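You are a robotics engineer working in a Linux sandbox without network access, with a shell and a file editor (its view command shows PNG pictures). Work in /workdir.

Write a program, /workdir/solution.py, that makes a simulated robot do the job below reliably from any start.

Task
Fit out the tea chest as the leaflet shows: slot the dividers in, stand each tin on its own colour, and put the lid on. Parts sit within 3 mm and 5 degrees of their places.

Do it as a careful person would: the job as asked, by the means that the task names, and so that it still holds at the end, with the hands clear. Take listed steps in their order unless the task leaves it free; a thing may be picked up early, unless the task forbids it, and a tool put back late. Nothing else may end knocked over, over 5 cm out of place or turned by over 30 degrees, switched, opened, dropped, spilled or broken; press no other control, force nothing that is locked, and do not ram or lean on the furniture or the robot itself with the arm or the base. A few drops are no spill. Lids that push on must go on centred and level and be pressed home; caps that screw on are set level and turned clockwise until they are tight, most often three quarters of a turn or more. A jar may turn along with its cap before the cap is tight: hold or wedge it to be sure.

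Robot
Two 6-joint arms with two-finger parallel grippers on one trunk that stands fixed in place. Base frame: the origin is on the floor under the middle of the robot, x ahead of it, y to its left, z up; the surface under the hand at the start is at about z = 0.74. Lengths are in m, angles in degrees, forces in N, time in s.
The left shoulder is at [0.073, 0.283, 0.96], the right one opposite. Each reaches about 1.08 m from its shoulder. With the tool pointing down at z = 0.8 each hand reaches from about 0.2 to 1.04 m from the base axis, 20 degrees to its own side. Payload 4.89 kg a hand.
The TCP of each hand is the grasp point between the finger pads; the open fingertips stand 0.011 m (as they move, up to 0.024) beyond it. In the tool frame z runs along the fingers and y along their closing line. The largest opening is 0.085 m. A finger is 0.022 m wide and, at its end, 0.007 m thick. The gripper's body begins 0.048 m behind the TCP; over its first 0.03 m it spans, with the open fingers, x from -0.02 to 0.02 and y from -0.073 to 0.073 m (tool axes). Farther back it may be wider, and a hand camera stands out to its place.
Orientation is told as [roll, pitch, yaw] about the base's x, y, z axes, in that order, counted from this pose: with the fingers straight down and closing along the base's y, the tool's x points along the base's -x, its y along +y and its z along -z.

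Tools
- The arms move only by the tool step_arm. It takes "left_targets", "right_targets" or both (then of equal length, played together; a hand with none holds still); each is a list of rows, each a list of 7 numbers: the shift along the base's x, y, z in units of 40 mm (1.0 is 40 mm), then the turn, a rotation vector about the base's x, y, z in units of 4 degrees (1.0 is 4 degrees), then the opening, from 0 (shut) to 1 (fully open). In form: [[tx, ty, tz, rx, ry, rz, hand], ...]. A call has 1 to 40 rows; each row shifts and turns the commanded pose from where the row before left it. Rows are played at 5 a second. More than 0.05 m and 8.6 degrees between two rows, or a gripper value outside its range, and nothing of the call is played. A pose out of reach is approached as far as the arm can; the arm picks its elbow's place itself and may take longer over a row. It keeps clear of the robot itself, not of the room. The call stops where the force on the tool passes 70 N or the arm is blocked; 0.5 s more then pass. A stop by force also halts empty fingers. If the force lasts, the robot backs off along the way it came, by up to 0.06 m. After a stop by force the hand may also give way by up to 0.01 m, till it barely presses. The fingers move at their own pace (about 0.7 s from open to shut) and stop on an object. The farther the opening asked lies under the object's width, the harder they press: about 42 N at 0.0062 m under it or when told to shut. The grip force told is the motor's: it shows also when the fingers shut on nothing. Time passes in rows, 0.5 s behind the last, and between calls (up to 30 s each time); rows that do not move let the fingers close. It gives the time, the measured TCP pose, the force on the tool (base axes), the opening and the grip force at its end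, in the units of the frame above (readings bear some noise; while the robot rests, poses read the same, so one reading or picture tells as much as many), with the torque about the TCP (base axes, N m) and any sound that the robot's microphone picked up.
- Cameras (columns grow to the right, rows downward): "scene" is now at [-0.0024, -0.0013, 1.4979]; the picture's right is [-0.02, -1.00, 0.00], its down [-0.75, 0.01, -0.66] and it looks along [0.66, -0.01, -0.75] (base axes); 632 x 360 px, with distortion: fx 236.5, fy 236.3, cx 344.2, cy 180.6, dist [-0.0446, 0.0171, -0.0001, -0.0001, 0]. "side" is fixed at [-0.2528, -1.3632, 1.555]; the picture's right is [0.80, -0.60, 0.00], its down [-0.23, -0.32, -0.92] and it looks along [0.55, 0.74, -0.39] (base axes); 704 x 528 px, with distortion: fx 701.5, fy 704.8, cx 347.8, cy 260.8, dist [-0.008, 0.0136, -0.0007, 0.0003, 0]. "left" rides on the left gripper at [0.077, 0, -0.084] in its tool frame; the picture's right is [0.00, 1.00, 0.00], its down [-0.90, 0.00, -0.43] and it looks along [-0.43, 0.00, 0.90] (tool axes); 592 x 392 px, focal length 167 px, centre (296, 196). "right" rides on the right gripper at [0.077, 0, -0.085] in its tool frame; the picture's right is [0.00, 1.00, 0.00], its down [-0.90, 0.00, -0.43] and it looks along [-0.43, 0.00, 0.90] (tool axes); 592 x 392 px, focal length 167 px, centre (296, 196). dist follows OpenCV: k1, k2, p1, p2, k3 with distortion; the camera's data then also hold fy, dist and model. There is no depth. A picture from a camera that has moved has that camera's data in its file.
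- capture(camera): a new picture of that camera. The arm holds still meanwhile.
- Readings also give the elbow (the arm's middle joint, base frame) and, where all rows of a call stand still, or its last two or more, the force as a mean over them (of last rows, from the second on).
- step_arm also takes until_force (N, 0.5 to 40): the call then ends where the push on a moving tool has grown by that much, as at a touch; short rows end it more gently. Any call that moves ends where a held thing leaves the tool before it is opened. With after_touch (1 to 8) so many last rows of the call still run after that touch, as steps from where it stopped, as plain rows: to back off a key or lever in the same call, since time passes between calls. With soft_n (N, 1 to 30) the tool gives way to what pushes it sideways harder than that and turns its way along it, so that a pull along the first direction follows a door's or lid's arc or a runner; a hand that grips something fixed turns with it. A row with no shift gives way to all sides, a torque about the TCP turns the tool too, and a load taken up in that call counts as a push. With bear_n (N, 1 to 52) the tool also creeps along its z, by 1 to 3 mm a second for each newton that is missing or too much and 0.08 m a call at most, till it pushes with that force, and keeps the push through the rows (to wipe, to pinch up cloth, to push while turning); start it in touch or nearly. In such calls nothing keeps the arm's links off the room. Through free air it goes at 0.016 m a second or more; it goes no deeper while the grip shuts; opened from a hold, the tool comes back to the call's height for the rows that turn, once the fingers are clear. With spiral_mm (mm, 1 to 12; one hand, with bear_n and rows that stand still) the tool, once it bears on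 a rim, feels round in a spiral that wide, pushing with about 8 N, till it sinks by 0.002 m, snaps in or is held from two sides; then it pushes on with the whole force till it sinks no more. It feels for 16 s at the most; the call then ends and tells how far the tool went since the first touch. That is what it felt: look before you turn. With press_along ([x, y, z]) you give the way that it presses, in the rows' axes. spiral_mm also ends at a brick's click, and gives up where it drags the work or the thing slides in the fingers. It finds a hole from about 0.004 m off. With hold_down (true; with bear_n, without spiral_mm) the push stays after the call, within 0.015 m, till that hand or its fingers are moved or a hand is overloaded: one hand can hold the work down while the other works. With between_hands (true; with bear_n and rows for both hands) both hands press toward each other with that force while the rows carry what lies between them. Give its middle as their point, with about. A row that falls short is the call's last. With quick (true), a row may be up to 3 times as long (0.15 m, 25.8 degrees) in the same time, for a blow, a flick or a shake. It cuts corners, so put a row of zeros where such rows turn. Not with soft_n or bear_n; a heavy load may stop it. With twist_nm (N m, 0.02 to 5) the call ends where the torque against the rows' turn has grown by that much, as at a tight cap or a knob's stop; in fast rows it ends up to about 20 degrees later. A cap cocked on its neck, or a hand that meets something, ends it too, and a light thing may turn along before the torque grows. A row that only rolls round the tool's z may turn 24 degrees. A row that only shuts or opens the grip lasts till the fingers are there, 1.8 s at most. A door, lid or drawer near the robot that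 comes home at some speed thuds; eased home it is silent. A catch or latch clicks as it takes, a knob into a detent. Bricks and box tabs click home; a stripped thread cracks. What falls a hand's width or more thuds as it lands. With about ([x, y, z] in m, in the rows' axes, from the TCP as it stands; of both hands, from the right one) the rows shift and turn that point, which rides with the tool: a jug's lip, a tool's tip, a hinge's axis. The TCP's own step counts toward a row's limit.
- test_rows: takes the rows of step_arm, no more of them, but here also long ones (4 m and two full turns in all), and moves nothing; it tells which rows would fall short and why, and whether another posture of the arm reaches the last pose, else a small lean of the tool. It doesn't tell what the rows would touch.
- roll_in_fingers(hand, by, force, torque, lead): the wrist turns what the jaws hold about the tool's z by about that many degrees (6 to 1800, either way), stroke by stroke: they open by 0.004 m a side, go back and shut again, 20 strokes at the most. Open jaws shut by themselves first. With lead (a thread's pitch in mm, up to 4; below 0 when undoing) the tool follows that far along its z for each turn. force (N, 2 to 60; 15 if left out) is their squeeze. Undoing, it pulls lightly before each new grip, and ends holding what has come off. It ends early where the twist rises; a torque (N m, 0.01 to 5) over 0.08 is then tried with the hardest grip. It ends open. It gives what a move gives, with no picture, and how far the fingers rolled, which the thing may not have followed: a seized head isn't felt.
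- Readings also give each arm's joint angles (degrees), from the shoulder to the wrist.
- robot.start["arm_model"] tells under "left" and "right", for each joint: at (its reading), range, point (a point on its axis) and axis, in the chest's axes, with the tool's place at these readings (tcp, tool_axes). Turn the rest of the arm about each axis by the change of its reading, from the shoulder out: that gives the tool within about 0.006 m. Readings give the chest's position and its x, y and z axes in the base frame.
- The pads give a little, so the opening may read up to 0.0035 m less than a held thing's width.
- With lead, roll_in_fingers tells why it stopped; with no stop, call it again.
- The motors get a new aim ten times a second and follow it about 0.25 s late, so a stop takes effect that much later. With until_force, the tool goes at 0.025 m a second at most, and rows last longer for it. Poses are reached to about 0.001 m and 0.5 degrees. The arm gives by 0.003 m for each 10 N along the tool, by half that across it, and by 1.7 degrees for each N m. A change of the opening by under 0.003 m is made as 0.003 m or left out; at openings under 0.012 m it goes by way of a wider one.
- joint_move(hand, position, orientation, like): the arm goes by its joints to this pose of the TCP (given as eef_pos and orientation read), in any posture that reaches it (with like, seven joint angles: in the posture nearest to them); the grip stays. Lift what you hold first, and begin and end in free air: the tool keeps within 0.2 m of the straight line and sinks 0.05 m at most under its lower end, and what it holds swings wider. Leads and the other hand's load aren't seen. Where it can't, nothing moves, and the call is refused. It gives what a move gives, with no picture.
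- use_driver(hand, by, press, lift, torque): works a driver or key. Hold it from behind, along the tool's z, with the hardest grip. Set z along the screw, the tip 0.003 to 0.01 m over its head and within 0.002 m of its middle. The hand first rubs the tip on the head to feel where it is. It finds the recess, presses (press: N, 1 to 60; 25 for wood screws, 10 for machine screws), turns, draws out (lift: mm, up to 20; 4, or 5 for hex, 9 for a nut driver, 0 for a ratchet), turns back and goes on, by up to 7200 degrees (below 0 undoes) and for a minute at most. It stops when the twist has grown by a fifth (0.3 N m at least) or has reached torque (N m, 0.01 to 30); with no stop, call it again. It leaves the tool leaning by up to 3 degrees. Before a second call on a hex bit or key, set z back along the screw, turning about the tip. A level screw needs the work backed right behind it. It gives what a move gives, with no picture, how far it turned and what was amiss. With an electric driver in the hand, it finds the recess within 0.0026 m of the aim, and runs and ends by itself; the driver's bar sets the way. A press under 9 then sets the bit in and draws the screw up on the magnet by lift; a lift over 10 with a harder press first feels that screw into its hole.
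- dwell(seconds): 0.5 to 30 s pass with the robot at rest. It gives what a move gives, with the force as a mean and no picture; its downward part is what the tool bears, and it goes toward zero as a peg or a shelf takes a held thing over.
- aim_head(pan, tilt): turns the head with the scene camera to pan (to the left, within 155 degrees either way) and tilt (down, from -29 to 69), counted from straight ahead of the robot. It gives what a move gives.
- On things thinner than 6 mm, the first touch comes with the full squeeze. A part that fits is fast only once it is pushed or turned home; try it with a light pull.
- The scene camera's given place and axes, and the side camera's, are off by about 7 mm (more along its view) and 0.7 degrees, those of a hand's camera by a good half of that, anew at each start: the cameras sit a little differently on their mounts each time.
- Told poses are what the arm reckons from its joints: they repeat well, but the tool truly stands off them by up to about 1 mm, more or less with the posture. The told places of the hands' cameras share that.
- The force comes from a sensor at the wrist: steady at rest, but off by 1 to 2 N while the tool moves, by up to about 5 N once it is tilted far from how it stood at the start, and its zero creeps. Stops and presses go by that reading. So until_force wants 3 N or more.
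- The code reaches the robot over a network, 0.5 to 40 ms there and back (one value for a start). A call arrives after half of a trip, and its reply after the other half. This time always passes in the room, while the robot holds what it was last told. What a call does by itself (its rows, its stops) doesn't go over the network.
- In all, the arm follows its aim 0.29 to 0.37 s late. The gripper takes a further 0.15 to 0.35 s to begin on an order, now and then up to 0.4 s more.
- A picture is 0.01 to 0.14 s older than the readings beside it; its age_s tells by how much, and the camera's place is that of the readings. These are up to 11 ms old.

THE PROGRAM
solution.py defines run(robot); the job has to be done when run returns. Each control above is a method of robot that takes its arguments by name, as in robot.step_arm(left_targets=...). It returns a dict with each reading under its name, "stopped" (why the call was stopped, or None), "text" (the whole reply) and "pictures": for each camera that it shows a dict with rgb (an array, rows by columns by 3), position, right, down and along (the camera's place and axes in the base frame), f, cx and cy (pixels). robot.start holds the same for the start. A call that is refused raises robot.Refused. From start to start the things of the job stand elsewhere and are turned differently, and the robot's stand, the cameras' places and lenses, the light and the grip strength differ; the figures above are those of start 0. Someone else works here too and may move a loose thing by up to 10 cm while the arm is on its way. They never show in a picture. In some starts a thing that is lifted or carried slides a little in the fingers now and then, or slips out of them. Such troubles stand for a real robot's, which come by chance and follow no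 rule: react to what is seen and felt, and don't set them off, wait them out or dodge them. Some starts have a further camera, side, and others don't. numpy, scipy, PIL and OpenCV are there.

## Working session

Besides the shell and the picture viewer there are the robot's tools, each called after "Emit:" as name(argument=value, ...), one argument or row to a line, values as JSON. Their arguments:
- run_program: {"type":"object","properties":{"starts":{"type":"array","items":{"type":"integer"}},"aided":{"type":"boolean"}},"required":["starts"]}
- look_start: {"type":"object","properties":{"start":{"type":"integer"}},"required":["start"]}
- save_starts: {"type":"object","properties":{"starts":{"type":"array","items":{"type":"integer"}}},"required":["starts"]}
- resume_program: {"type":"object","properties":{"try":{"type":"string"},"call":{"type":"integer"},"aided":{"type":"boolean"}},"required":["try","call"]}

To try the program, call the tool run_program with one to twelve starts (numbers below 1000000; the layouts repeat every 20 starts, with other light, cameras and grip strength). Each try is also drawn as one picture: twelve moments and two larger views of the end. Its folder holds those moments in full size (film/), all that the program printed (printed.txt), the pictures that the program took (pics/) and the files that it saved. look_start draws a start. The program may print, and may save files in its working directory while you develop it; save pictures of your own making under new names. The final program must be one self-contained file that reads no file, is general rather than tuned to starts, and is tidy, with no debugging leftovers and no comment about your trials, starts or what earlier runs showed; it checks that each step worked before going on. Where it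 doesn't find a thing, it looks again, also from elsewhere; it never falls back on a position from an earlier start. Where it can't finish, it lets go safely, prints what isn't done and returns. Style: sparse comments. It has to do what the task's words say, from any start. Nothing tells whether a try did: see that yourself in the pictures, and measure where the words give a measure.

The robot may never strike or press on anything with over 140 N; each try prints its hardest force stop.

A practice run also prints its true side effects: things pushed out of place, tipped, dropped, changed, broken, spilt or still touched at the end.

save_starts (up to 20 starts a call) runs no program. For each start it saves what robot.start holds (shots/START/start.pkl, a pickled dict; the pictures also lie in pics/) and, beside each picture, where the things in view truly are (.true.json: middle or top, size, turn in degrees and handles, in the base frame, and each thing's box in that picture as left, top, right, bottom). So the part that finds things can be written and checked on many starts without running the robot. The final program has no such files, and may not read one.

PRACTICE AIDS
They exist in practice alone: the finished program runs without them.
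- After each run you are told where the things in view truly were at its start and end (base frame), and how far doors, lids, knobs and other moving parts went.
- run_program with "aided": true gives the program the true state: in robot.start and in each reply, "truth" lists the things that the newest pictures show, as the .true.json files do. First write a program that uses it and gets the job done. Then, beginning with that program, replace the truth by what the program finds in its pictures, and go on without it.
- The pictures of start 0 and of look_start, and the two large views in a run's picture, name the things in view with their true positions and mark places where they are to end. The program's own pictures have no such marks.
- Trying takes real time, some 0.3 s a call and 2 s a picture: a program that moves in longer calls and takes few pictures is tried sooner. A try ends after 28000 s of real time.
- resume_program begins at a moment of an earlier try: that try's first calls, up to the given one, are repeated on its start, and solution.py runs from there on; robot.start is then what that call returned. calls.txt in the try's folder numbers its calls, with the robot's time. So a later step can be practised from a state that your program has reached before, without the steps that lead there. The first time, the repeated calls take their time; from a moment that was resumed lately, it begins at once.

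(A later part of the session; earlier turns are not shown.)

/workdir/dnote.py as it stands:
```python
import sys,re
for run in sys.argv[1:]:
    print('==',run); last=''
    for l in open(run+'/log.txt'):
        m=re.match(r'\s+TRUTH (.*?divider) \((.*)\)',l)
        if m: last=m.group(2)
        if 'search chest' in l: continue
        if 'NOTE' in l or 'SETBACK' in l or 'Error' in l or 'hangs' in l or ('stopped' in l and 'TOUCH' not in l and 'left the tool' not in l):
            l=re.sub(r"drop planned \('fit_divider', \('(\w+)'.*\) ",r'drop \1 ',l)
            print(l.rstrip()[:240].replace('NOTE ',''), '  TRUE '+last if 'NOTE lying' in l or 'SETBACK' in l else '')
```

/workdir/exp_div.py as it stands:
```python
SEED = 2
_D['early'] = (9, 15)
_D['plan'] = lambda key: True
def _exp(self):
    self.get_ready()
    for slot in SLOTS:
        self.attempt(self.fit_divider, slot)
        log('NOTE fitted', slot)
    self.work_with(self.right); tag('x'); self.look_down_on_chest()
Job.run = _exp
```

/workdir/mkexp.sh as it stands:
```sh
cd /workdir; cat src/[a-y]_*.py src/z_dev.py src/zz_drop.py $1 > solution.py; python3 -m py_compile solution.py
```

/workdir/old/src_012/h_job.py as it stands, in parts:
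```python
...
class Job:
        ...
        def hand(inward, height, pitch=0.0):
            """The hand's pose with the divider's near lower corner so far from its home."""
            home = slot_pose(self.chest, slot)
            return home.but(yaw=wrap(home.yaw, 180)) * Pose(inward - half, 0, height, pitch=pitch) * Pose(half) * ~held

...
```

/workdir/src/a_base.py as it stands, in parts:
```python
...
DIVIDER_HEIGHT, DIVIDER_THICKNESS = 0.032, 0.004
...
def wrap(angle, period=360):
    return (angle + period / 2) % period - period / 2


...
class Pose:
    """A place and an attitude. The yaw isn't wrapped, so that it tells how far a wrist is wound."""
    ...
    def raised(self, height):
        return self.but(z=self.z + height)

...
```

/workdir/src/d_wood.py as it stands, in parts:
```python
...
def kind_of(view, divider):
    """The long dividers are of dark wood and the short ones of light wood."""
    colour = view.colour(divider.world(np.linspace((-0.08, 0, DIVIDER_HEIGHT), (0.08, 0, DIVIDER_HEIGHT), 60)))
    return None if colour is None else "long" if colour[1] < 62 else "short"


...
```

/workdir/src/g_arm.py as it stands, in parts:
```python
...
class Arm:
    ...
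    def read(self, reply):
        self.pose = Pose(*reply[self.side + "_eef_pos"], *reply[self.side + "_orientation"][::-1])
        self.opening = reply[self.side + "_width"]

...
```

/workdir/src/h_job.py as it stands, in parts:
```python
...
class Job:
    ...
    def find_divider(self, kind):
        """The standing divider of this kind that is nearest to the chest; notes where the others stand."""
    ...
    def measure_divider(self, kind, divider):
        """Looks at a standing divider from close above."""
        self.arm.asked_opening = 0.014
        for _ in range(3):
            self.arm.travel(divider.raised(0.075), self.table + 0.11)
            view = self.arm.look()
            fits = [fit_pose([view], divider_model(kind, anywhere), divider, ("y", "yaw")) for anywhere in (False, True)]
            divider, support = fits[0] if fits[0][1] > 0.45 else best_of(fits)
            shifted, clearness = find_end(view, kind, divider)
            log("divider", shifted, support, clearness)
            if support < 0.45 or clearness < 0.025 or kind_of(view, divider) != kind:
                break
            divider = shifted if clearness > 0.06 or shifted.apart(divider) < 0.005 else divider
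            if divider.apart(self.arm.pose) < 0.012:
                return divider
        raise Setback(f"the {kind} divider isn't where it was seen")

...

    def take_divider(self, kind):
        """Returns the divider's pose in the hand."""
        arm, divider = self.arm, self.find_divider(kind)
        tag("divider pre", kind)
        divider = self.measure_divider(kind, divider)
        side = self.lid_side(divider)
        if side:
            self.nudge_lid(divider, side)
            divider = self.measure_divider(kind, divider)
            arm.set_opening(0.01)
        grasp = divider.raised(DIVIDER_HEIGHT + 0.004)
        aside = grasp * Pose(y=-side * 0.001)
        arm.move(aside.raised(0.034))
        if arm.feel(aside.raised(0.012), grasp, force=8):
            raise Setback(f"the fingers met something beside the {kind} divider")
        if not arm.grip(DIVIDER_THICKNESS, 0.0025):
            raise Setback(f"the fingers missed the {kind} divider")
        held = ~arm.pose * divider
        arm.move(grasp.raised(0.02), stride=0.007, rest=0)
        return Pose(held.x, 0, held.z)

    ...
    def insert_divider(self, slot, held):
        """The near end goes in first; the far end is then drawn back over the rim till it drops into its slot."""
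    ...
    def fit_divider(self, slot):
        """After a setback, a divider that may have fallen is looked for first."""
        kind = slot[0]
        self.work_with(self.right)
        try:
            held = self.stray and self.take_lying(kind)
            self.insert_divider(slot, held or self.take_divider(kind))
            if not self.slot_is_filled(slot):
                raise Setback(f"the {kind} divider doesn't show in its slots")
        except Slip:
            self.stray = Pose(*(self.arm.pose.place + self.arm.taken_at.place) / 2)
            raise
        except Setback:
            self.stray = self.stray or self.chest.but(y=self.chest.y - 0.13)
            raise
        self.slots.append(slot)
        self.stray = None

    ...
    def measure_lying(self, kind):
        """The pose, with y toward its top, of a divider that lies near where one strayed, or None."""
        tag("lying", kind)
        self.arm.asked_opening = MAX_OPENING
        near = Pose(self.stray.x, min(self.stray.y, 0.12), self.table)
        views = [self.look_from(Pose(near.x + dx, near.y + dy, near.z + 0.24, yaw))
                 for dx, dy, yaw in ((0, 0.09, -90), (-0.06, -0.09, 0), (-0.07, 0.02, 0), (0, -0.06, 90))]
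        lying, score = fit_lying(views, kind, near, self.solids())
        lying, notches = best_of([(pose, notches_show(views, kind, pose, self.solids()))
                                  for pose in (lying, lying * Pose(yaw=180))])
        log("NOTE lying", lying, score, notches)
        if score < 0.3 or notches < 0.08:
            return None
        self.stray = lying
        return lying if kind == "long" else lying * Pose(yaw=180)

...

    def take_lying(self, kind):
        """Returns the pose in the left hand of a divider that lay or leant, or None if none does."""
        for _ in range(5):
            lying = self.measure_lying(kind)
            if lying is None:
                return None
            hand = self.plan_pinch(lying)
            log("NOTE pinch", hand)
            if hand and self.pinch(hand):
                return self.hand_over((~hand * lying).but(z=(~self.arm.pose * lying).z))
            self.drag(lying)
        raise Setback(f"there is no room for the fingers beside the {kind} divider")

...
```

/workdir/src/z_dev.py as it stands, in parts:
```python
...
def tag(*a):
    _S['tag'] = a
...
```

```bash
cd /workdir && python3 - <<'E'
p='src/h_job.py'; s=open(p).read()
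def rep(a,b):
    global s
    assert s.count(a)==1,(a,s.count(a))
    s=s.replace(a,b)
rep('''    def take_divider(self, kind):
        """Returns the divider's pose in the hand."""
        arm, divider = self.arm, self.find_divider(kind)
        tag("divider pre", kind)
        divider = self.measure_divider(kind, divider)
''','''    def take_divider(self, kind, near):
        """Takes a standing divider; returns its pose in the hand."""
        tag("divider pre", kind)
        arm, divider = self.arm, self.measure_divider(kind, near)
''')
rep('''            held = self.stray and self.take_lying(kind)
            self.insert_divider(slot, held or self.take_divider(kind))
''','''            held = self.stray and self.take_stray(kind)
            self.insert_divider(slot, held or self.take_divider(kind, self.find_divider(kind)))
''')
rep('''        """The pose, with y toward its top, of a divider that lies near where one strayed, or None."""''',
'''        """The pose, with y toward its top, of a divider that has come to rest near where one strayed, or None."""''')
rep('''        if score < 0.3 or notches < 0.08:
            return None
''','''        if score < 0.15 + 0.15 * abs(lying.axes[2, 2]) or notches < 0.08:
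            return None
''')
rep('''    def take_lying(self, kind):
        """Returns the pose in the left hand of a divider that lay or leant, or None if none does."""
        for _ in range(5):
            lying = self.measure_lying(kind)
            if lying is None:
                return None
''','''    def take_stray(self, kind):
        """Takes a divider that lies, leans or stands on top of something; returns its pose in the hand, or None."""
        for _ in range(5):
            lying = self.measure_lying(kind)
            if lying is None:
                return None
            if abs(lying.axes[2, 2]) < 0.5:
                foot = Pose(*lying.place, wrap(lying.yaw, 180)).raised(-DIVIDER_HEIGHT / 2)
                return self.take_divider(kind, foot) if foot.z > self.table + 0.025 else None
''')
open(p,'w').write(s)
E
sed -i 's/^SEED = 2/SEED = 2/' exp_div.py; sh mkexp.sh exp_div.py
```

```text
(no output)
```

Emit:
run_program(
  starts=[14,1,7,11,16,18],
  aided=true,
)

```text
start 14: the program ran to its end; ended at 476 s after 186 calls; force stops 0; side effects: none; picture: runs/027_start14/film.png
truly, at the start (base frame, m): tea chest middle [0.649, 0.062, 0.761], turned -83.0 degrees; long divider middle [0.678, -0.124, 0.76], turned -3.0 degrees; short divider middle [0.674, -0.18, 0.76], turned -3.0 degrees; long divider middle [0.676, -0.152, 0.76], turned -3.0 degrees; short divider middle [0.673, -0.208, 0.76], turned -3.0 degrees; rooibos tin middle [0.63, 0.281, 0.772], turned -99.0 degrees; ginger tin middle [0.555, 0.438, 0.772], turned -116.0 degrees; camomile tin middle [0.709, 0.358, 0.772], turned -65.0 degrees; mint tin middle [0.549, 0.261, 0.772], turned 121.0 degrees; sencha tin middle [0.714, 0.27, 0.772],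 turned -102.0 degrees; assam tin middle [0.633, 0.437, 0.772], turned -65.0 degrees; berry tin middle [0.553, 0.36, 0.772], turned -99.0 degrees; rose tin middle [0.711, 0.436, 0.772], turned -82.0 degrees; oolong tin middle [0.631, 0.359, 0.772], turned -116.0 degrees; glazed lid middle [0.666, -0.328, 0.776], turned -93.0 degrees; black tray middle [0.669, -0.268, 0.747], turned -93.0 degrees
truly, at the end (base frame, m): tea chest middle [0.649, 0.063, 0.761], turned -83.0 degrees; long divider middle [0.681, -0.112, 0.766], turned -9.0 degrees; short divider middle [0.674, -0.18, 0.76], turned -3.0 degrees; long divider middle [0.678, 0.067, 0.764], turned -83.0 degrees; short divider middle [0.673, -0.208, 0.76], turned -3.0 degrees; rooibos tin middle [0.63, 0.281, 0.772], turned -99.0 degrees; ginger tin middle [0.555, 0.438, 0.772], turned -116.0 degrees; camomile tin middle [0.709, 0.358, 0.772], turned -65.0 degrees; mint tin middle [0.549, 0.261, 0.772], turned 121.0 degrees; sencha tin middle [0.714, 0.27, 0.772], turned -102.0 degrees; assam tin middle [0.633, 0.437, 0.772], turned -65.0 degrees; berry tin middle [0.553, 0.36, 0.772], turned -99.0 degrees; rose tin middle [0.711, 0.436, 0.772], turned -82.0 degrees; oolong tin middle [0.631, 0.359, 0.772], turned -116.0 degrees; glazed lid middle [0.666, -0.328, 0.776], turned -93.0 degrees; cream tray middle [0.631, 0.359, 0.747], turned -91.0 degrees
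Stopped: the long divider isn't where it was seen. Not in place: a long divider, a short divider, a short divider, the camomile tin, the ginger tin, the rooibos tin, the assam tin, the sencha tin, the mint tin, the oolong tin, the rose tin, the berry tin, the lid.
END calls 186 cpu 192

start 1: the program ran to its end; ended at 680 s after 292 calls; force stops 0; side effects: none; picture: runs/027_start1/film.png
truly, at the start (base frame, m): tea chest middle [0.65, 0.083, 0.761], turned -90.0 degrees; long divider middle [0.693, -0.101, 0.76], turned -11.0 degrees; short divider middle [0.683, -0.156, 0.76], turned -11.0 degrees; long divider middle [0.688, -0.128, 0.76], turned -11.0 degrees; short divider middle [0.678, -0.183, 0.76], turned -11.0 degrees; rooibos tin middle [0.627, 0.276, 0.772], turned -104.0 degrees; ginger tin middle [0.565, 0.439, 0.772], turned -121.0 degrees; camomile tin middle [0.712, 0.346, 0.772], turned -70.0 degrees; mint tin middle [0.549, 0.284, 0.772], turned -87.0 degrees; sencha tin middle [0.705, 0.269, 0.772], turned -121.0 degrees; assam tin middle [0.642, 0.432, 0.772], turned -70.0 degrees; berry tin middle [0.557, 0.362, 0.772], turned -104.0 degrees; rose tin middle [0.72, 0.424, 0.772], turned -87.0 degrees; oolong tin middle [0.635, 0.354, 0.772], turned -121.0 degrees; glazed lid middle [0.655, -0.302, 0.776], turned -101.0 degrees; cream tray middle [0.635, 0.354, 0.747], turned -96.0 degrees
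truly, at the end (base frame, m): tea chest middle [0.651, 0.083, 0.761], turned -90.0 degrees; long divider middle [0.622, 0.083, 0.764], turned -90.0 degrees; short divider middle [0.651, 0.052, 0.764], turned 0.0 degrees; long divider middle [0.68, 0.083, 0.764], turned 90.0 degrees; short divider middle [0.651, 0.114, 0.764], turned 180.0 degrees; rooibos tin middle [0.627, 0.276, 0.772], turned -104.0 degrees; ginger tin middle [0.565, 0.439, 0.772], turned -121.0 degrees; camomile tin middle [0.712, 0.346, 0.772], turned -70.0 degrees; mint tin middle [0.549, 0.284, 0.772], turned -87.0 degrees; sencha tin middle [0.705, 0.269, 0.772], turned -121.0 degrees; assam tin middle [0.642, 0.432, 0.772], turned -70.0 degrees; berry tin middle [0.557, 0.362, 0.772], turned -104.0 degrees; rose tin middle [0.72, 0.424, 0.772], turned -87.0 degrees; oolong tin middle [0.635, 0.354, 0.772], turned -121.0 degrees; glazed lid middle [0.655, -0.306, 0.776], turned -101.0 degrees; leaflet middle [0.93, 0.085, 0.873], turned -90.0 degrees
END calls 292 cpu 156

start 7: the program ran to its end; ended at 513 s after 239 calls; force stops 0; side effects: none; picture: runs/027_start7/film.png
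truly, at the start (base frame, m): tea chest middle [0.685, 0.091, 0.761], turned -89.0 degrees; long divider middle [0.715, -0.072, 0.76], turned -2.0 degrees; short divider middle [0.714, -0.128, 0.76], turned -2.0 degrees; long divider middle [0.714, -0.1, 0.76], turned -2.0 degrees; short divider middle [0.713, -0.156, 0.76], turned -2.0 degrees; rooibos tin middle [0.732, 0.281, 0.772], turned -94.0 degrees; ginger tin middle [0.643, 0.43, 0.772], turned -111.0 degrees; camomile tin middle [0.804, 0.364, 0.772], turned -60.0 degrees; mint tin middle [0.655, 0.275, 0.772], turned -77.0 degrees; sencha tin middle [0.81, 0.287, 0.772], turned -111.0 degrees; assam tin middle [0.721, 0.436, 0.772], turned -60.0 degrees; berry tin middle [0.649, 0.353, 0.772], turned -94.0 degrees; rose tin middle [0.799, 0.442, 0.772], turned -77.0 degrees; oolong tin middle [0.727, 0.358, 0.772], turned -111.0 degrees; glazed lid middle [0.709, -0.277, 0.776], turned -92.0 degrees; cream tray middle [0.727, 0.358, 0.747], turned -86.0 degrees
truly, at the end (base frame, m): tea chest middle [0.686, 0.091, 0.761], turned -89.0 degrees; long divider middle [0.715, 0.091, 0.764], turned -89.0 degrees; short divider middle [0.687, 0.06, 0.764], turned 1.0 degrees; long divider middle [0.657, 0.09, 0.764], turned -89.0 degrees; short divider middle [0.686, 0.121, 0.764], turned 1.0 degrees; rooibos tin middle [0.732, 0.281, 0.772], turned -94.0 degrees; ginger tin middle [0.643, 0.43, 0.772], turned -111.0 degrees; camomile tin middle [0.804, 0.364, 0.772], turned -60.0 degrees; mint tin middle [0.655, 0.275, 0.772], turned -77.0 degrees; sencha tin middle [0.81, 0.287, 0.772], turned -111.0 degrees; assam tin middle [0.721, 0.436, 0.772], turned -60.0 degrees; berry tin middle [0.649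, 0.353, 0.772], turned -94.0 degrees; rose tin middle [0.799, 0.442, 0.772], turned -77.0 degrees; oolong tin middle [0.727, 0.358, 0.772], turned -111.0 degrees; glazed lid middle [0.709, -0.281, 0.776], turned -91.0 degrees; leaflet middle [0.987, 0.066, 0.873], turned -89.0 degrees
END calls 239 cpu 90

start 11: the program ran to its end; ended at 580 s after 268 calls; force stops 0; side effects: none; picture: runs/027_start11/film.png
truly, at the start (base frame, m): tea chest middle [0.517, 0.108, 0.761], turned -102.0 degrees; long divider middle [0.639, -0.092, 0.76], turned -7.0 degrees; short divider middle [0.632, -0.148, 0.76], turned -7.0 degrees; long divider middle [0.636, -0.12, 0.76], turned -7.0 degrees; short divider middle [0.629, -0.175, 0.76], turned -7.0 degrees; rooibos tin middle [0.603, 0.302, 0.772], turned -100.0 degrees; ginger tin middle [0.528, 0.469, 0.772], turned -116.0 degrees; camomile tin middle [0.698, 0.388, 0.772], turned 18.0 degrees; mint tin middle [0.504, 0.305, 0.772], turned -31.0 degrees; sencha tin middle [0.67, 0.294, 0.772], turned -168.0 degrees; assam tin middle [0.606, 0.467, 0.772], turned -65.0 degrees; berry tin middle [0.526, 0.391, 0.772], turned -99.0 degrees; rose tin middle [0.684, 0.465, 0.772], turned -82.0 degrees; oolong tin middle [0.604, 0.389, 0.772], turned -116.0 degrees; glazed lid middle [0.614, -0.295, 0.776], turned -97.0 degrees; cream tray middle [0.604, 0.389, 0.747], turned -91.0 degrees
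truly, at the end (base frame, m): tea chest middle [0.518, 0.107, 0.761], turned -102.0 degrees; long divider middle [0.547, 0.1, 0.764], turned 78.0 degrees; short divider middle [0.512, 0.076, 0.764], turned -12.0 degrees; long divider middle [0.49, 0.112, 0.764], turned -102.0 degrees; short divider middle [0.525, 0.137, 0.764], turned -12.0 degrees; rooibos tin middle [0.603, 0.302, 0.772], turned -100.0 degrees; ginger tin middle [0.528, 0.469, 0.772], turned -116.0 degrees; camomile tin middle [0.698, 0.388, 0.772], turned 18.0 degrees; mint tin middle [0.504, 0.305, 0.772], turned -31.0 degrees; sencha tin middle [0.67, 0.294, 0.772], turned -168.0 degrees; assam tin middle [0.606, 0.467, 0.772], turned -65.0 degrees; berry tin middle [0.526, 0.391, 0.772], turned -99.0 degrees; rose tin middle [0.684, 0.465, 0.772], turned -82.0 degrees; oolong tin middle [0.604, 0.389, 0.772], turned -116.0 degrees; glazed lid middle [0.614, -0.3, 0.776], turned -97.0 degrees; leaflet middle [0.887, 0.073, 0.873], turned -92.0 degrees
END calls 268 cpu 90

start 16: the program ran to its end; ended at 556 s after 260 calls; force stops 0; side effects: none; picture: runs/027_start16/film.png
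truly, at the start (base frame, m): tea chest middle [0.557, -0.012, 0.761], turned -89.0 degrees; long divider middle [0.59, -0.177, 0.76], turned -6.0 degrees; short divider middle [0.584, -0.233, 0.76], turned -6.0 degrees; long divider middle [0.587, -0.205, 0.76], turned -6.0 degrees; short divider middle [0.581, -0.26, 0.76], turned -6.0 degrees; rooibos tin middle [0.59, 0.225, 0.772], turned -95.0 degrees; ginger tin middle [0.504, 0.377, 0.772], turned -112.0 degrees; camomile tin middle [0.664, 0.307, 0.772], turned -61.0 degrees; mint tin middle [0.512, 0.221, 0.772], turned -78.0 degrees; sencha tin middle [0.668, 0.229, 0.772], turned -112.0 degrees; assam tin middle [0.582, 0.381, 0.772], turned -61.0 degrees; berry tin middle [0.508, 0.299, 0.772], turned -95.0 degrees; rose tin middle [0.66, 0.385, 0.772], turned -78.0 degrees; oolong tin middle [0.586, 0.303, 0.772], turned -112.0 degrees; glazed lid middle [0.568, -0.381, 0.776], turned -96.0 degrees; cream tray middle [0.586, 0.303, 0.747], turned -87.0 degrees
truly, at the end (base frame, m): tea chest middle [0.557, -0.012, 0.761], turned -89.0 degrees; long divider middle [0.586, -0.011, 0.764], turned -89.0 degrees; short divider middle [0.558, -0.043, 0.764], turned 1.0 degrees; long divider middle [0.528, -0.013, 0.764], turned -89.0 degrees; short divider middle [0.557, 0.019, 0.764], turned 1.0 degrees; rooibos tin middle [0.59, 0.225, 0.772], turned -95.0 degrees; ginger tin middle [0.504, 0.377, 0.772], turned -112.0 degrees; camomile tin middle [0.664, 0.307, 0.772], turned -61.0 degrees; mint tin middle [0.512, 0.221, 0.772], turned -78.0 degrees; sencha tin middle [0.668, 0.229, 0.772], turned -112.0 degrees; assam tin middle [0.582, 0.381, 0.772], turned -61.0 degrees; berry tin middle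 [0.508, 0.299, 0.772], turned -95.0 degrees; rose tin middle [0.66, 0.385, 0.772], turned -78.0 degrees; oolong tin middle [0.586, 0.303, 0.772], turned -112.0 degrees; glazed lid middle [0.568, -0.383, 0.776], turned -96.0 degrees; leaflet middle [0.831, -0.025, 0.873], turned -89.0 degrees
END calls 260 cpu 114

start 18: the program ran to its end; ended at 689 s after 310 calls; force stops 0; side effects: none; picture: runs/027_start18/film.png
truly, at the start (base frame, m): tea chest middle [0.617, -0.014, 0.761], turned -92.0 degrees; long divider middle [0.654, -0.176, 0.76], turned -1.0 degrees; short divider middle [0.653, -0.232, 0.76], turned -1.0 degrees; long divider middle [0.654, -0.204, 0.76], turned -1.0 degrees; short divider middle [0.653, -0.26, 0.76], turned -1.0 degrees; rooibos tin middle [0.647, 0.253, 0.772], turned -94.0 degrees; ginger tin middle [0.586, 0.34, 0.772], turned -120.0 degrees; camomile tin middle [0.647, 0.184, 0.772], turned 16.0 degrees; mint tin middle [0.574, 0.163, 0.772], turned 60.0 degrees; sencha tin middle [0.728, 0.171, 0.772], turned -120.0 degrees; assam tin middle [0.664, 0.333, 0.772], turned -69.0 degrees; berry tin middle [0.584, 0.239, 0.772], turned 6.0 degrees; rose tin middle [0.742, 0.326, 0.772], turned -86.0 degrees; oolong tin middle [0.502, 0.252, 0.768], turned 66.0 degrees; glazed lid middle [0.651, -0.381, 0.776], turned -91.0 degrees; cream tray middle [0.657, 0.256, 0.747], turned -95.0 degrees
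truly, at the end (base frame, m): tea chest middle [0.528, 0.021, 0.761], turned -90.0 degrees; long divider middle [0.499, 0.021, 0.764], turned -90.0 degrees; short divider middle [0.528, -0.01, 0.764], turned 0.0 degrees; long divider middle [0.557, 0.021, 0.764], turned 89.0 degrees; short divider middle [0.529, 0.052, 0.764], turned 180.0 degrees; rooibos tin middle [0.647, 0.253, 0.772], turned -94.0 degrees; ginger tin middle [0.586, 0.34, 0.772], turned -120.0 degrees; camomile tin middle [0.647, 0.184, 0.772], turned 16.0 degrees; mint tin middle [0.574, 0.163, 0.772], turned 60.0 degrees; sencha tin middle [0.728, 0.171, 0.772], turned -120.0 degrees; assam tin middle [0.664, 0.333, 0.772], turned -69.0 degrees; berry tin middle [0.584, 0.239, 0.772], turned 6.0 degrees; rose tin middle [0.742, 0.326, 0.772], turned -86.0 degrees; oolong tin middle [0.502, 0.252, 0.768], turned 66.0 degrees; glazed lid middle [0.651, -0.385, 0.776], turned -91.0 degrees; cream tray middle [0.657, 0.256, 0.747], turned -95.0 degrees
END calls 310 cpu 147
```

```bash
cd /workdir && python3 dnote.py runs/027_start14; python3 dnote.py runs/027_start{1,7,11,16,18} | grep -v "drop\|slipped\|hangs\|fitted" | cut -c1-170; grep -n "\] divider\|search divider" runs/027_start14/log.txt | tail -22
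```

```text
== runs/027_start14
[38 86s] drop long 9.142 
[40 89s] SETBACK a part slipped out of the right hand   TRUE [0.681, -0.112, 0.766], -9.0, 4
[57 111s] lying <738.1 128.0 730.7 | -88.1 -8.6 -57.6> 0.0681 0.0   TRUE [0.681, -0.112, 0.766], -9.0, 4
[61 144s] SETBACK the long divider isn't where it was seen   TRUE [0.681, -0.112, 0.766], -9.0, 4
[74 163s] lying <555.1 76.9 735.5 | -82.9 -1.2 50.3> 0.0184 0.0082   TRUE [0.681, -0.112, 0.766], -9.0, 4
[80 199s] SETBACK the long divider isn't where it was seen   TRUE [0.681, -0.112, 0.766], -9.0, 4
[91 215s] lying <566.8 62.0 771.1 | -84.4 2.0 79.4> 0.0193 0.0616   TRUE [0.681, -0.112, 0.766], -9.0, 4
[105 261s] hangs -0.0004 
[115 283s] fitted ('long', 0, 0.029, 0) 
[119 296s] SETBACK the long divider isn't where it was seen   TRUE [0.678, 0.067, 0.764], -83.0, 0
[131 314s] lying <743.6 109.0 742.0 | 233.9 -17.9 -18.5> 0.1957 0.0415   TRUE [0.678, 0.067, 0.764], -83.0, 0
[135 340s] SETBACK the long divider isn't where it was seen   TRUE [0.678, 0.067, 0.764], -83.0, 0
[146 356s] lying <740.9 103.6 737.2 | 230.9 -24.4 -19.4> 0.1744 0.0234   TRUE [0.678, 0.067, 0.764], -83.0, 0
[151 385s] SETBACK the long divider isn't where it was seen   TRUE [0.678, 0.067, 0.764], -83.0, 0
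[162 401s] lying <741.6 105.0 739.2 | 231.2 -22.6 -20.3> 0.2106 0.0265   TRUE [0.678, 0.067, 0.764], -83.0, 0
[166 426s] SETBACK the long divider isn't where it was seen   TRUE [0.678, 0.067, 0.764], -83.0, 0
[177 442s] lying <734.7 97.2 742.7 | 49.2 27.2 22.7> 0.1539 0.0181   TRUE [0.678, 0.067, 0.764], -83.0, 0
[182 469s] SETBACK the long divider isn't where it was seen   TRUE [0.678, 0.067, 0.764], -83.0, 0
== runs/027_start1
[51 106s] lying <560.2 -315.5 757.8 | 84.2 23.9 -31.1> 0.0102 0.0   TRUE [0.697, -0.083, 0.77], -18.0, 0
[84 224s] SETBACK the long divider isn't where it was seen   TRUE [0.68, 0.083, 0.764], 90.0, 0
[95 240s] lying <570.2 -269.0 783.5 | 80.7 16.3 -59.1> 0.0161 0.0035   TRUE [0.68, 0.083, 0.764], 90.0, 0
[121 306s] lying <715.1 -48.2 741.6 | 174.6 0.1 -1.2> 0.6571 0.2837   TRUE [0.715, -0.048, 0.742], -5.0, 90
[121 306s] pinch <784.8 -55.2 763.0 | -5.4 -0.1 1.2> 
[123 320s] pinch touch -0.0002 
[172 421s] lying <542.7 127.6 737.2 | 105.7 5.0 -74.9> 0.0007 0.0004   TRUE [0.622, 0.082, 0.764], -90.0, 0
[226 528s] lying <674.8 -177.2 756.5 | -13.9 0.2 -1.6> 0.8905 1.1327   TRUE [0.675, -0.178, 0.756], -14.0, 90
[226 528s] pinch None 
[226 528s] drag <674.8 -177.2 756.5 | -13.9 0.0 0.0> <679.1 -159.7 756.5 | -13.9 0.0 0.0> 
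[241 560s] lying <677.0 -167.4 756.5 | -19.9 0.2 0.7> 0.8941 1.1092   TRUE [0.677, -0.168, 0.756], -20.0, 90
[241 560s] pinch <605.5 -141.8 778.0 | -19.9 0.2 0.7> 
[245 577s] pinch touch -0.0018 
[261 599s] lying <668.2 -158.9 756.9 | -9.9 0.1 -0.0> 0.8598 0.9639   TRUE [0.668, -0.159, 0.756], -10.0, 90
[261 599s] pinch <719.4 -167.9 778.1 | -9.9 0.1 -0.0> 
== runs/027_start7
[54 111s] lying <731.9 -51.3 755.8 | -4.8 0.3 -3.4> 1.0592 0.3288   TRUE [0.732, -0.051, 0.756], -5.0, 90
[54 111s] pinch <783.9 -54.4 776.8 | -4.8 0.3 -3.4> 
[58 130s] pinch touch -0.0021 
[108 236s] lying <742.3 -43.3 754.2 | 16.4 5.7 -15.8> 0.869 0.355   TRUE [0.743, -0.042, 0.755], 16.0, 106
[108 236s] pinch <670.1 -58.4 782.2 | 16.4 5.7 -15.8> 
[110 250s] pinch touch -0.0005 
[157 350s] lying <685.8 -8.2 797.3 | 180.6 0.0 -79.6> 0.2137 0.0941   TRUE [0.688, -0.005, 0.799], 1.0, 0
[211 449s] lying <693.9 -58.8 769.0 | 0.1 0.1 -83.7> 0.4263 0.044   TRUE [0.696, -0.061, 0.77], 0.0, 0
== runs/027_start11
[52 111s] lying <626.1 -24.0 749.7 | 23.6 4.4 -6.7> 0.7816 0.3263   TRUE [0.626, -0.024, 0.751], 23.0, 97
[52 111s] pinch <557.1 -51.4 776.7 | 23.6 4.4 -6.7> 
[54 127s] pinch touch -0.0029 
[107 237s] lying <656.2 60.5 740.6 | 261.9 0.6 1.2> 0.7222 0.3275   TRUE [0.658, 0.06, 0.742], 81.0, 90
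[107 237s] pinch <645.1 -14.9 761.1 | 81.9 -0.6 -1.2> 
[110 252s] pinch touch 0.002 
[160 350s] lying <574.4 -38.7 741.5 | 175.7 0.3 0.2> 0.734 0.3893   TRUE [0.575, -0.038, 0.742], -5.0, 90
[160 350s] pinch <632.1 -42.9 763.2 | -4.3 -0.3 -0.2> 
[162 363s] pinch touch 0.013 
[163 364s] drag <574.4 -38.7 741.5 | -4.3 0.0 0.0> <454.7 -29.8 741.5 | -4.3 0.0 0.0> 
[178 399s] lying <460.9 -28.7 741.4 | 176.2 0.1 -0.0> 0.6675 0.2703   TRUE [0.462, -0.029, 0.742], -5.0, 90
[178 399s] pinch <385.1 -23.6 762.6 | -3.8 -0.1 0.0> 
[180 415s] pinch touch -0.0002 
[241 520s] lying <598.8 -132.2 766.9 | 173.8 -4.2 -90.7> 0.4171 0.1839   TRUE [0.6, -0.132, 0.768], -7.0, 5
== runs/027_start16
[49 103s] lying <640.7 42.0 745.8 | 80.0 21.6 61.9> 0.1254 0.004   TRUE [0.59, -0.177, 0.78], -6.0, 0
[99 223s] lying <619.7 -133.4 775.4 | -36.3 14.0 17.7> 0.7718 0.4887   TRUE [0.62, -0.133, 0.775], -36.0, 73
[99 223s] pinch <660.5 -171.4 782.5 | -36.3 14.0 17.7> 
[103 243s] pinch touch 0.0033 
[104 244s] drag <619.7 -133.4 775.4 | -36.3 0.0 0.0> <630.4 -118.9 775.4 | -36.3 0.0 0.0> 
[122 276s] lying <623.1 -131.2 776.5 | -34.6 13.1 16.8> 0.7588 0.5234   TRUE [0.623, -0.131, 0.776], -35.0, 73
[122 276s] pinch <669.9 -171.0 783.2 | -34.6 13.1 16.8> 
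[124 290s] pinch touch -0.0008 
[177 392s] lying <575.8 -192.0 775.8 | 176.3 0.2 -84.1> 0.3818 0.1781   TRUE [0.576, -0.191, 0.77], -4.0, 0
[234 498s] lying <576.6 -192.0 775.9 | 178.4 0.1 -84.6> 0.444 0.2057   TRUE [0.576, -0.191, 0.77], -2.0, 0
== runs/027_start18
[13 27s] SETBACK the views of the chest don't agree   TRUE 
[62 124s] lying <648.1 -108.8 752.9 | 15.9 -0.4 45.2> 0.3908 0.0605   TRUE [0.646, -0.105, 0.742], 16.0, 90
[93 230s] SETBACK no long divider is to be seen   TRUE [0.558, 0.021, 0.764], 89.0, 0
[103 252s] lying <645.6 -105.7 740.3 | 16.2 -0.6 -1.2> 0.5789 0.2457   TRUE [0.558, 0.021, 0.764], 89.0, 0
[103 252s] pinch None 
[103 252s] drag <645.6 -105.7 740.3 | 16.2 0.0 0.0> <530.4 -139.1 740.3 | 16.2 0.0 0.0> 
[120 291s] lying <586.1 -119.4 740.5 | 13.8 -0.2 0.4> 0.487 0.2651   TRUE [0.587, -0.119, 0.742], 14.0, 90
[120 291s] pinch <512.2 -137.8 761.6 | 13.8 -0.2 0.4> 
[123 306s] pinch touch 0.0011 
[143 334s] lying <539.4 -110.7 746.4 | 185.3 2.5 -27.8> 0.4148 0.2593   TRUE [0.539, -0.109, 0.742], 6.0, 90
[143 334s] pinch None 
[143 334s] drag <539.4 -110.7 746.4 | 5.3 0.0 0.0> <419.9 -121.8 746.4 | 5.3 0.0 0.0> 
[161 376s] lying <419.7 -122.1 740.7 | 185.6 -0.2 -0.2> 0.3328 0.2769   TRUE [0.42, -0.122, 0.742], 6.0, 90
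[161 376s] pinch <368.1 -127.3 762.2 | 5.6 0.2 0.2> 
[165 393s] pinch touch 0.0004 
[219 499s] lying <384.2 31.8 732.4 | 141.0 19.8 44.1> 0.0393 0.0001   TRUE [0.585, -0.144, 0.756], -1.0, 0
[274 606s] lying <616.3 -218.9 753.8 | 2.3 5.4 -0.1> 0.9724 1.1722   TRUE [0.616, -0.219, 0.754], 2.0, 90
[274 606s] pinch <548.7 -221.6 781.6 | 2.3 5.4 -0.1> 
102:[93 230s] search divider short <674.5 -182.1 744.0 | -4.5 0.0 0.0> 0.8765
106:[97 245s] divider <675.7 -151.8 744.0 | -4.2 0.0 0.0> 0.9692 0.2871
148:[117 286s] search divider long <683.5 -112.0 744.0 | -7.5 0.0 0.0> 0.739
149:[117 286s] search divider short <670.0 -208.0 744.0 | -4.5 0.0 0.0> 0.9466
150:[117 286s] search divider short <671.5 -181.0 744.0 | -4.5 0.0 0.0> 0.863
152:[119 296s] divider <681.3 -112.2 744.0 | -9.5 0.0 0.0> 0.875 0.0068
165:[133 330s] search divider long <683.5 -112.0 744.0 | -7.5 0.0 0.0> 0.7637
166:[133 330s] search divider short <670.0 -208.0 744.0 | -4.5 0.0 0.0> 0.9286
167:[133 330s] search divider short <671.5 -181.0 744.0 | -4.5 0.0 0.0> 0.861
169:[135 340s] divider <680.6 -112.2 744.0 | -9.5 0.0 0.0> 0.8523 0.0116
182:[149 374s] search divider long <683.5 -112.0 744.0 | -7.5 0.0 0.0> 0.7504
183:[149 374s] search divider short <670.0 -208.0 744.0 | -4.5 0.0 0.0> 0.9236
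184:[149 374s] search divider short <673.0 -181.0 744.0 | -3.0 0.0 0.0> 0.8878
186:[151 385s] divider <680.3 -112.2 744.0 | -9.5 0.0 0.0> 0.8636 0.0109
198:[164 416s] search divider long <683.5 -112.0 744.0 | -7.5 0.0 0.0> 0.7381
199:[164 416s] search divider short <670.0 -208.0 744.0 | -4.5 0.0 0.0> 0.9275
200:[164 416s] search divider short <670.0 -181.0 744.0 | -4.5 0.0 0.0> 0.8544
202:[166 426s] divider <681.1 -112.1 744.0 | -9.5 0.0 0.0> 0.8523 0.0072
215:[180 458s] search divider long <683.5 -112.0 744.0 | -7.5 0.0 0.0> 0.7455
216:[180 458s] search divider short <670.0 -208.0 744.0 | -4.5 0.0 0.0> 0.9534
217:[180 458s] search divider short <671.5 -181.0 744.0 | -4.5 0.0 0.0> 0.9009
219:[182 469s] divider <680.9 -111.9 744.0 | -9.5 0.0 0.0> 0.8636 0.0156
```

```bash
cd /workdir && python3 - <<'E'
import cv2,numpy as np
a=cv2.imread('runs/027_start14/w119_r.png'); b=cv2.imread('runs/027_start14/w117_r.png')
g=lambda x:np.uint8(255*(x/255.)**.6)
cv2.imwrite('v/a.png',np.hstack([cv2.resize(g(a[:300,170:420]),None,fx=2.5,fy=2.5,interpolation=cv2.INTER_CUBIC),cv2.resize(g(b[:300,170:420]),None,fx=2.5,fy=2.5,interpolation=cv2.INTER_CUBIC)]))
E
grep -n "divider\b.*<\|SETBACK" runs/027_start1/log.txt | sed -n 8,24p | cut -c1-150
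```

```text
43:[38 89s] SETBACK a part slipped out of the right hand
57:[55 129s] search divider long <688.0 -127.9 744.6 | -10.5 0.0 0.0> 0.8292
58:[55 129s] search divider long <700.0 -76.9 744.6 | -18.0 0.0 0.0> 0.375
59:[55 129s] search divider short <676.0 -181.9 744.6 | -10.5 0.0 0.0> 0.9491
60:[55 129s] search divider short <682.0 -156.4 744.6 | -10.5 0.0 0.0> 0.932
62:[57 145s] divider <687.6 -127.9 744.6 | -10.5 0.0 0.0> 0.9545 0.2927
67:        HELD ('long divider', <1.0 -0.3 -20.0 | 0.4 0.1 0.1>, 'tilt', 0)
70:        HELD ('long divider', <0.5 -0.5 -19.7 | 0.4 0.1 0.1>, 'tilt', 0)
73:        HELD ('long divider', <1.4 0.1 -21.0 | -0.1 -0.1 -0.3>, 'tilt', 0)
75:        HELD ('long divider', <1.3 0.2 -20.9 | -0.1 -0.1 -0.3>, 'tilt', 0)
81:        HELD ('long divider', <0.9 -0.6 -20.9 | -0.2 0.3 -0.2>, 'tilt', 0)
85:        HELD ('long divider', <1.1 -0.5 -21.2 | -0.3 0.3 -0.2>, 'tilt', 0)
88:        HELD ('long divider', <0.9 0.2 -20.5 | -0.1 0.5 -0.2>, 'tilt', 0)
91:        HELD ('long divider', <0.9 0.0 -21.1 | 0.4 0.0 -0.2>, 'tilt', 0)
93:        HELD ('long divider', <1.0 -0.1 -21.3 | -0.1 -0.0 -0.2>, 'tilt', 0)
98:        HELD ('long divider', <0.6 -0.6 -21.3 | -0.1 3.0 -0.3>, 'tilt', 3)
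101:        HELD ('long divider', <0.8 -0.4 -20.9 | -0.1 -0.0 -0.1>, 'tilt', 0)
```

View /workdir/v/a.png

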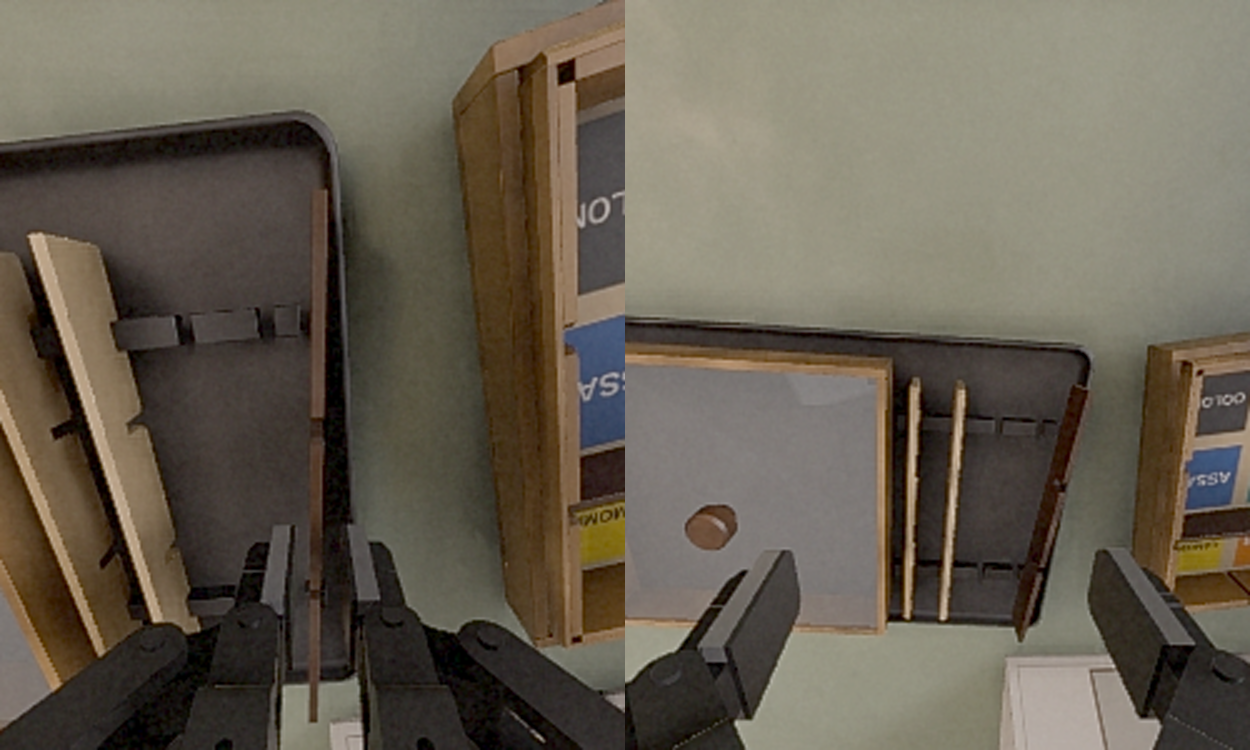

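```bash
cd /workdir && python3 - <<'E'
p='src/h_job.py'; s=open(p).read()
def rep(a,b):
    global s
    assert s.count(a)==1,(a,s.count(a))
    s=s.replace(a,b)
rep("if support < 0.45 or clearness < 0.025 or kind_of(view, divider) != kind:","if support < 0.45 or (clearness < 0.025 and not self.stray) or kind_of(view, divider) != kind:")
open(p,'w').write(s)
E
awk '/\[226 /,/\[261 /' runs/027_start1/log.txt | grep -v "search\|chest" | cut -c1-200 | sed -n 18,50p
```

```text
   242 r 19r [0.6057, -0.1433, 0.8238] [0.6, 0.3, -19.8] w 0.0403 0.0 F [0.3, 0.3, 0.1] [-0.08, 0.02, 0.01] ERR 0.2 -1.0 0.8 0.1 0.1 -0.1
   243 r 3r [0.6057, -0.1433, 0.8239] [0.6, 0.3, -19.8] w 0.0403 0.1 F [0.0, 0.2, -0.3] [-0.08, -0.03, 0.02] ERR 0.2 -1.0 0.9 0.1 0.1 -0.1
   244 r 3r [0.6057, -0.1421, 0.8233] [0.6, 0.3, -19.8] w 0.0403 0.0 F [0.2, 0.5, 0.0] [-0.1, 0.01, 0.01] ERR 0.2 0.2 0.3 0.1 0.1 -0.1
   245 r 17r [0.6059, -0.142, 0.7762] [0.6, 0.3, -19.8] w 0.0403 0.0 F [0.4, 0.5, 0.9] [-0.12, 0.02, 0.01] stopped in row 17 (right hand): TOUCH ERR 0.4 -0.2 0.1 0.1 0.1 -0.1
[245 577s] NOTE pinch touch -0.0018
   246 r 1r [0.6059, -0.1419, 0.7763] [0.6, 0.3, -19.8] w 0.0403 0.2 F [0.4, 0.7, 0.4] [-0.14, 0.05, 0.01] ERR 0.4 -0.1 -0.2 0.1 0.1 -0.1
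   247 r 3r [0.606, -0.1417, 0.7772] [0.8, 0.3, -19.7] w 0.0318 24.3 F [0.9, 1.9, 2.7] [0.0, 0.0, 0.01] ERR 0.5 0.1 0.7 0.2 0.1 0.1
        HELD None
   248 r 3r [0.6058, -0.1418, 0.7964] [0.6, 0.3, -19.8] w 0.0318 24.2 F [-0.1, 0.3, -0.5] [-0.06, -0.02, 0.0] ERR 0.3 -0.0 -0.1 0.1 0.1 -0.1
      TRUTH short divider ([0.677, -0.168, 0.775], -20.0, 90)
        HELD None
   249 r 33r [0.6053, -0.1419, 0.867] [0.7, 0.2, -19.8] w 0.0 17.2 F [-0.3, 0.2, -0.2] [-0.06, -0.06, 0.0] stopped in row 5 (right hand): the held thing left the tool; the commanded pose is now the me
      TRUTH short divider ([0.668, -0.159, 0.756], -10.0, 90)
[249 582s] SETBACK a part slipped out of the right hand
   250 r 3r [0.6053, -0.142, 0.867] [0.6, 0.3, -19.8] w 0.01 0.0 F [-0.1, 0.4, -0.4] [-0.09, -0.03, 0.0] ERR 0.0 -0.1 0.0 0.0 0.1 -0.1
   251 r 1r [0.6053, -0.1421, 0.8808] [0.7, 0.2, -19.8] w 0.01 0.0 F [-0.3, 0.4, -0.2] [-0.09, -0.05, 0.0] ERR 0.0 -0.2 0.2 0.0 0.0 0.0
   252 r 4r [0.6051, -0.1422, 0.9409] [0.7, 0.1, -19.8] w 0.0851 0.1 F [0.0, 0.6, -0.7] [-0.11, -0.01, -0.01] ERR -0.2 -0.3 0.3 0.0 -0.1 0.0
   254 r 12r [0.6054, -0.129, 0.8968] [0.0, 0.0, -90.1] w 0.0851 0.0 F [0.3, 0.4, 0.1] [-0.08, 0.04, 0.01] ERR -0.0 -0.2 0.2 -0.1 0.0 0.0
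   256 r 14r [0.6222, -0.2323, 0.8971] [0.0, -0.1, 0.2] w 0.0851 0.0 F [0.3, 0.7, -0.7] [-0.13, 0.03, 0.0] ERR -0.2 -0.5 0.5 0.2 -0.1 0.0
   258 r 6r [0.6123, -0.1223, 0.8968] [0.0, -0.1, 0.1] w 0.0851 0.1 F [0.2, 0.8, -0.4] [-0.14, 0.01, 0.0] ERR -0.1 -0.5 0.2 0.1 -0.1 0.0
   260 r 14r [0.6049, -0.125, 0.8968] [0.0, 0.0, 89.9] w 0.0851 0.0 F [0.1, 0.0, -0.1] [-0.03, 0.01, 0.01] ERR -0.5 -0.2 0.2 -0.1 0.0 0.0
[261 599s] NOTE lying <668.2 -158.9 756.9 | -9.9 0.1 -0.0> 0.8598 0.9639
```

```bash
cd /workdir && sed -i 's/^NT=3/NT=2/' exp_topple.py && sh mkexp.sh exp_topple.py; cat note.py dig.py
```

```text
import sys,re
for run in sys.argv[1:]:
    print('==',run); last={}
    for l in open(run+'/log.txt'):
        m=re.match(r'\s+TRUTH (.*?) \((.*)\)',l)
        if m: last[m.group(1)]=m.group(2)
        if 'NOTE toppled' in l or 'drop planned' in l: tea=re.search(r"(camomile|ginger|rooibos|assam|sencha|mint|oolong|rose|berry|$)",l).group(1)
        if 'search chest' in l or 'NOTE room' in l and float(l.split()[-1])>.07: continue
        if 'NOTE' in l or 'SETBACK' in l or 'Error' in l or ('stopped' in l and 'TOUCH' not in l):
            print(l.rstrip()[:260].replace('NOTE ',''), '  TRUE '+last.get(tea+' tin','') if 'NOTE fallen' in l else '')
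from dev import *
import re
for run in sys.argv[1:]:
    L=open(run+'/log.txt').read().split('\n')
    print('==',run)
    prev=None; n=0; checks=[]
    for l in L:
        m=re.match(r'   (\d+) [lr] ',l)
        if m: n=int(m.group(1))
        if 'SETBACK' in l or 'Trouble' in l and 'raise' not in l or 'Error' in l or 'NOTE' in l: print('  ',l[:150])
        if m and 'stopped' in l and 'TOUCH' not in l: print('  ',l[:330])
        if 'HELD' in l:
            m=re.search(r"'(.*?)', <(.*?) \|.*'tilt', (\S+)\)",l)
            cur=(m.group(1),np.array(m.group(2).split(),float),float(m.group(3))) if m else None
            if prev and cur and prev[0]==cur[0] and n-prev[3]<4 and (np.linalg.norm(prev[1]-cur[1])>2.5): print('   slide at',n,prev[:3],'->',cur)
            if prev and not cur and n-prev[3]<4: print('   lost at',n,prev[:3])
            prev=cur and (*cur,n)
        m=re.search(r'short of home (\S+)',l)
        if m and abs(float(m.group(1)))>0.0015: print('  ',l)
        m=re.search(r'\] check (\w+) (.*)',l)
        if m:
            if 'None' in l: checks.append(m.group(1)[:3]+':None')
            else:
                v=[float(a) for a in re.findall(r'-?\d+\.\d+',m.group(2))]
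                checks.append('%s:%.1f/%.0f'%(m.group(1)[:3],np.hypot(v[0],v[1]),v[3]))
    print('   checks',' '.join(checks))
    vs=pickle.load(open(run+'/views.pkl','rb')); T={}
    for v in vs:
        if v['tag'][0] in('tin audit',): T={t['name']:t for t in v['truth'] or []}
    if 'tea chest' in T:
        c=T['tea chest']; c=Pose(*c['centre'][:2],.74,c['yaw'])
        print('   true',' '.join('%.1f/%.0f'%(1000*Pose(*T[k+' tin']['centre']).apart(cell_pose(c,k)),wrap(T[k+' tin']['yaw']-c.yaw)) for k in TEAS if k+' tin' in T))
```

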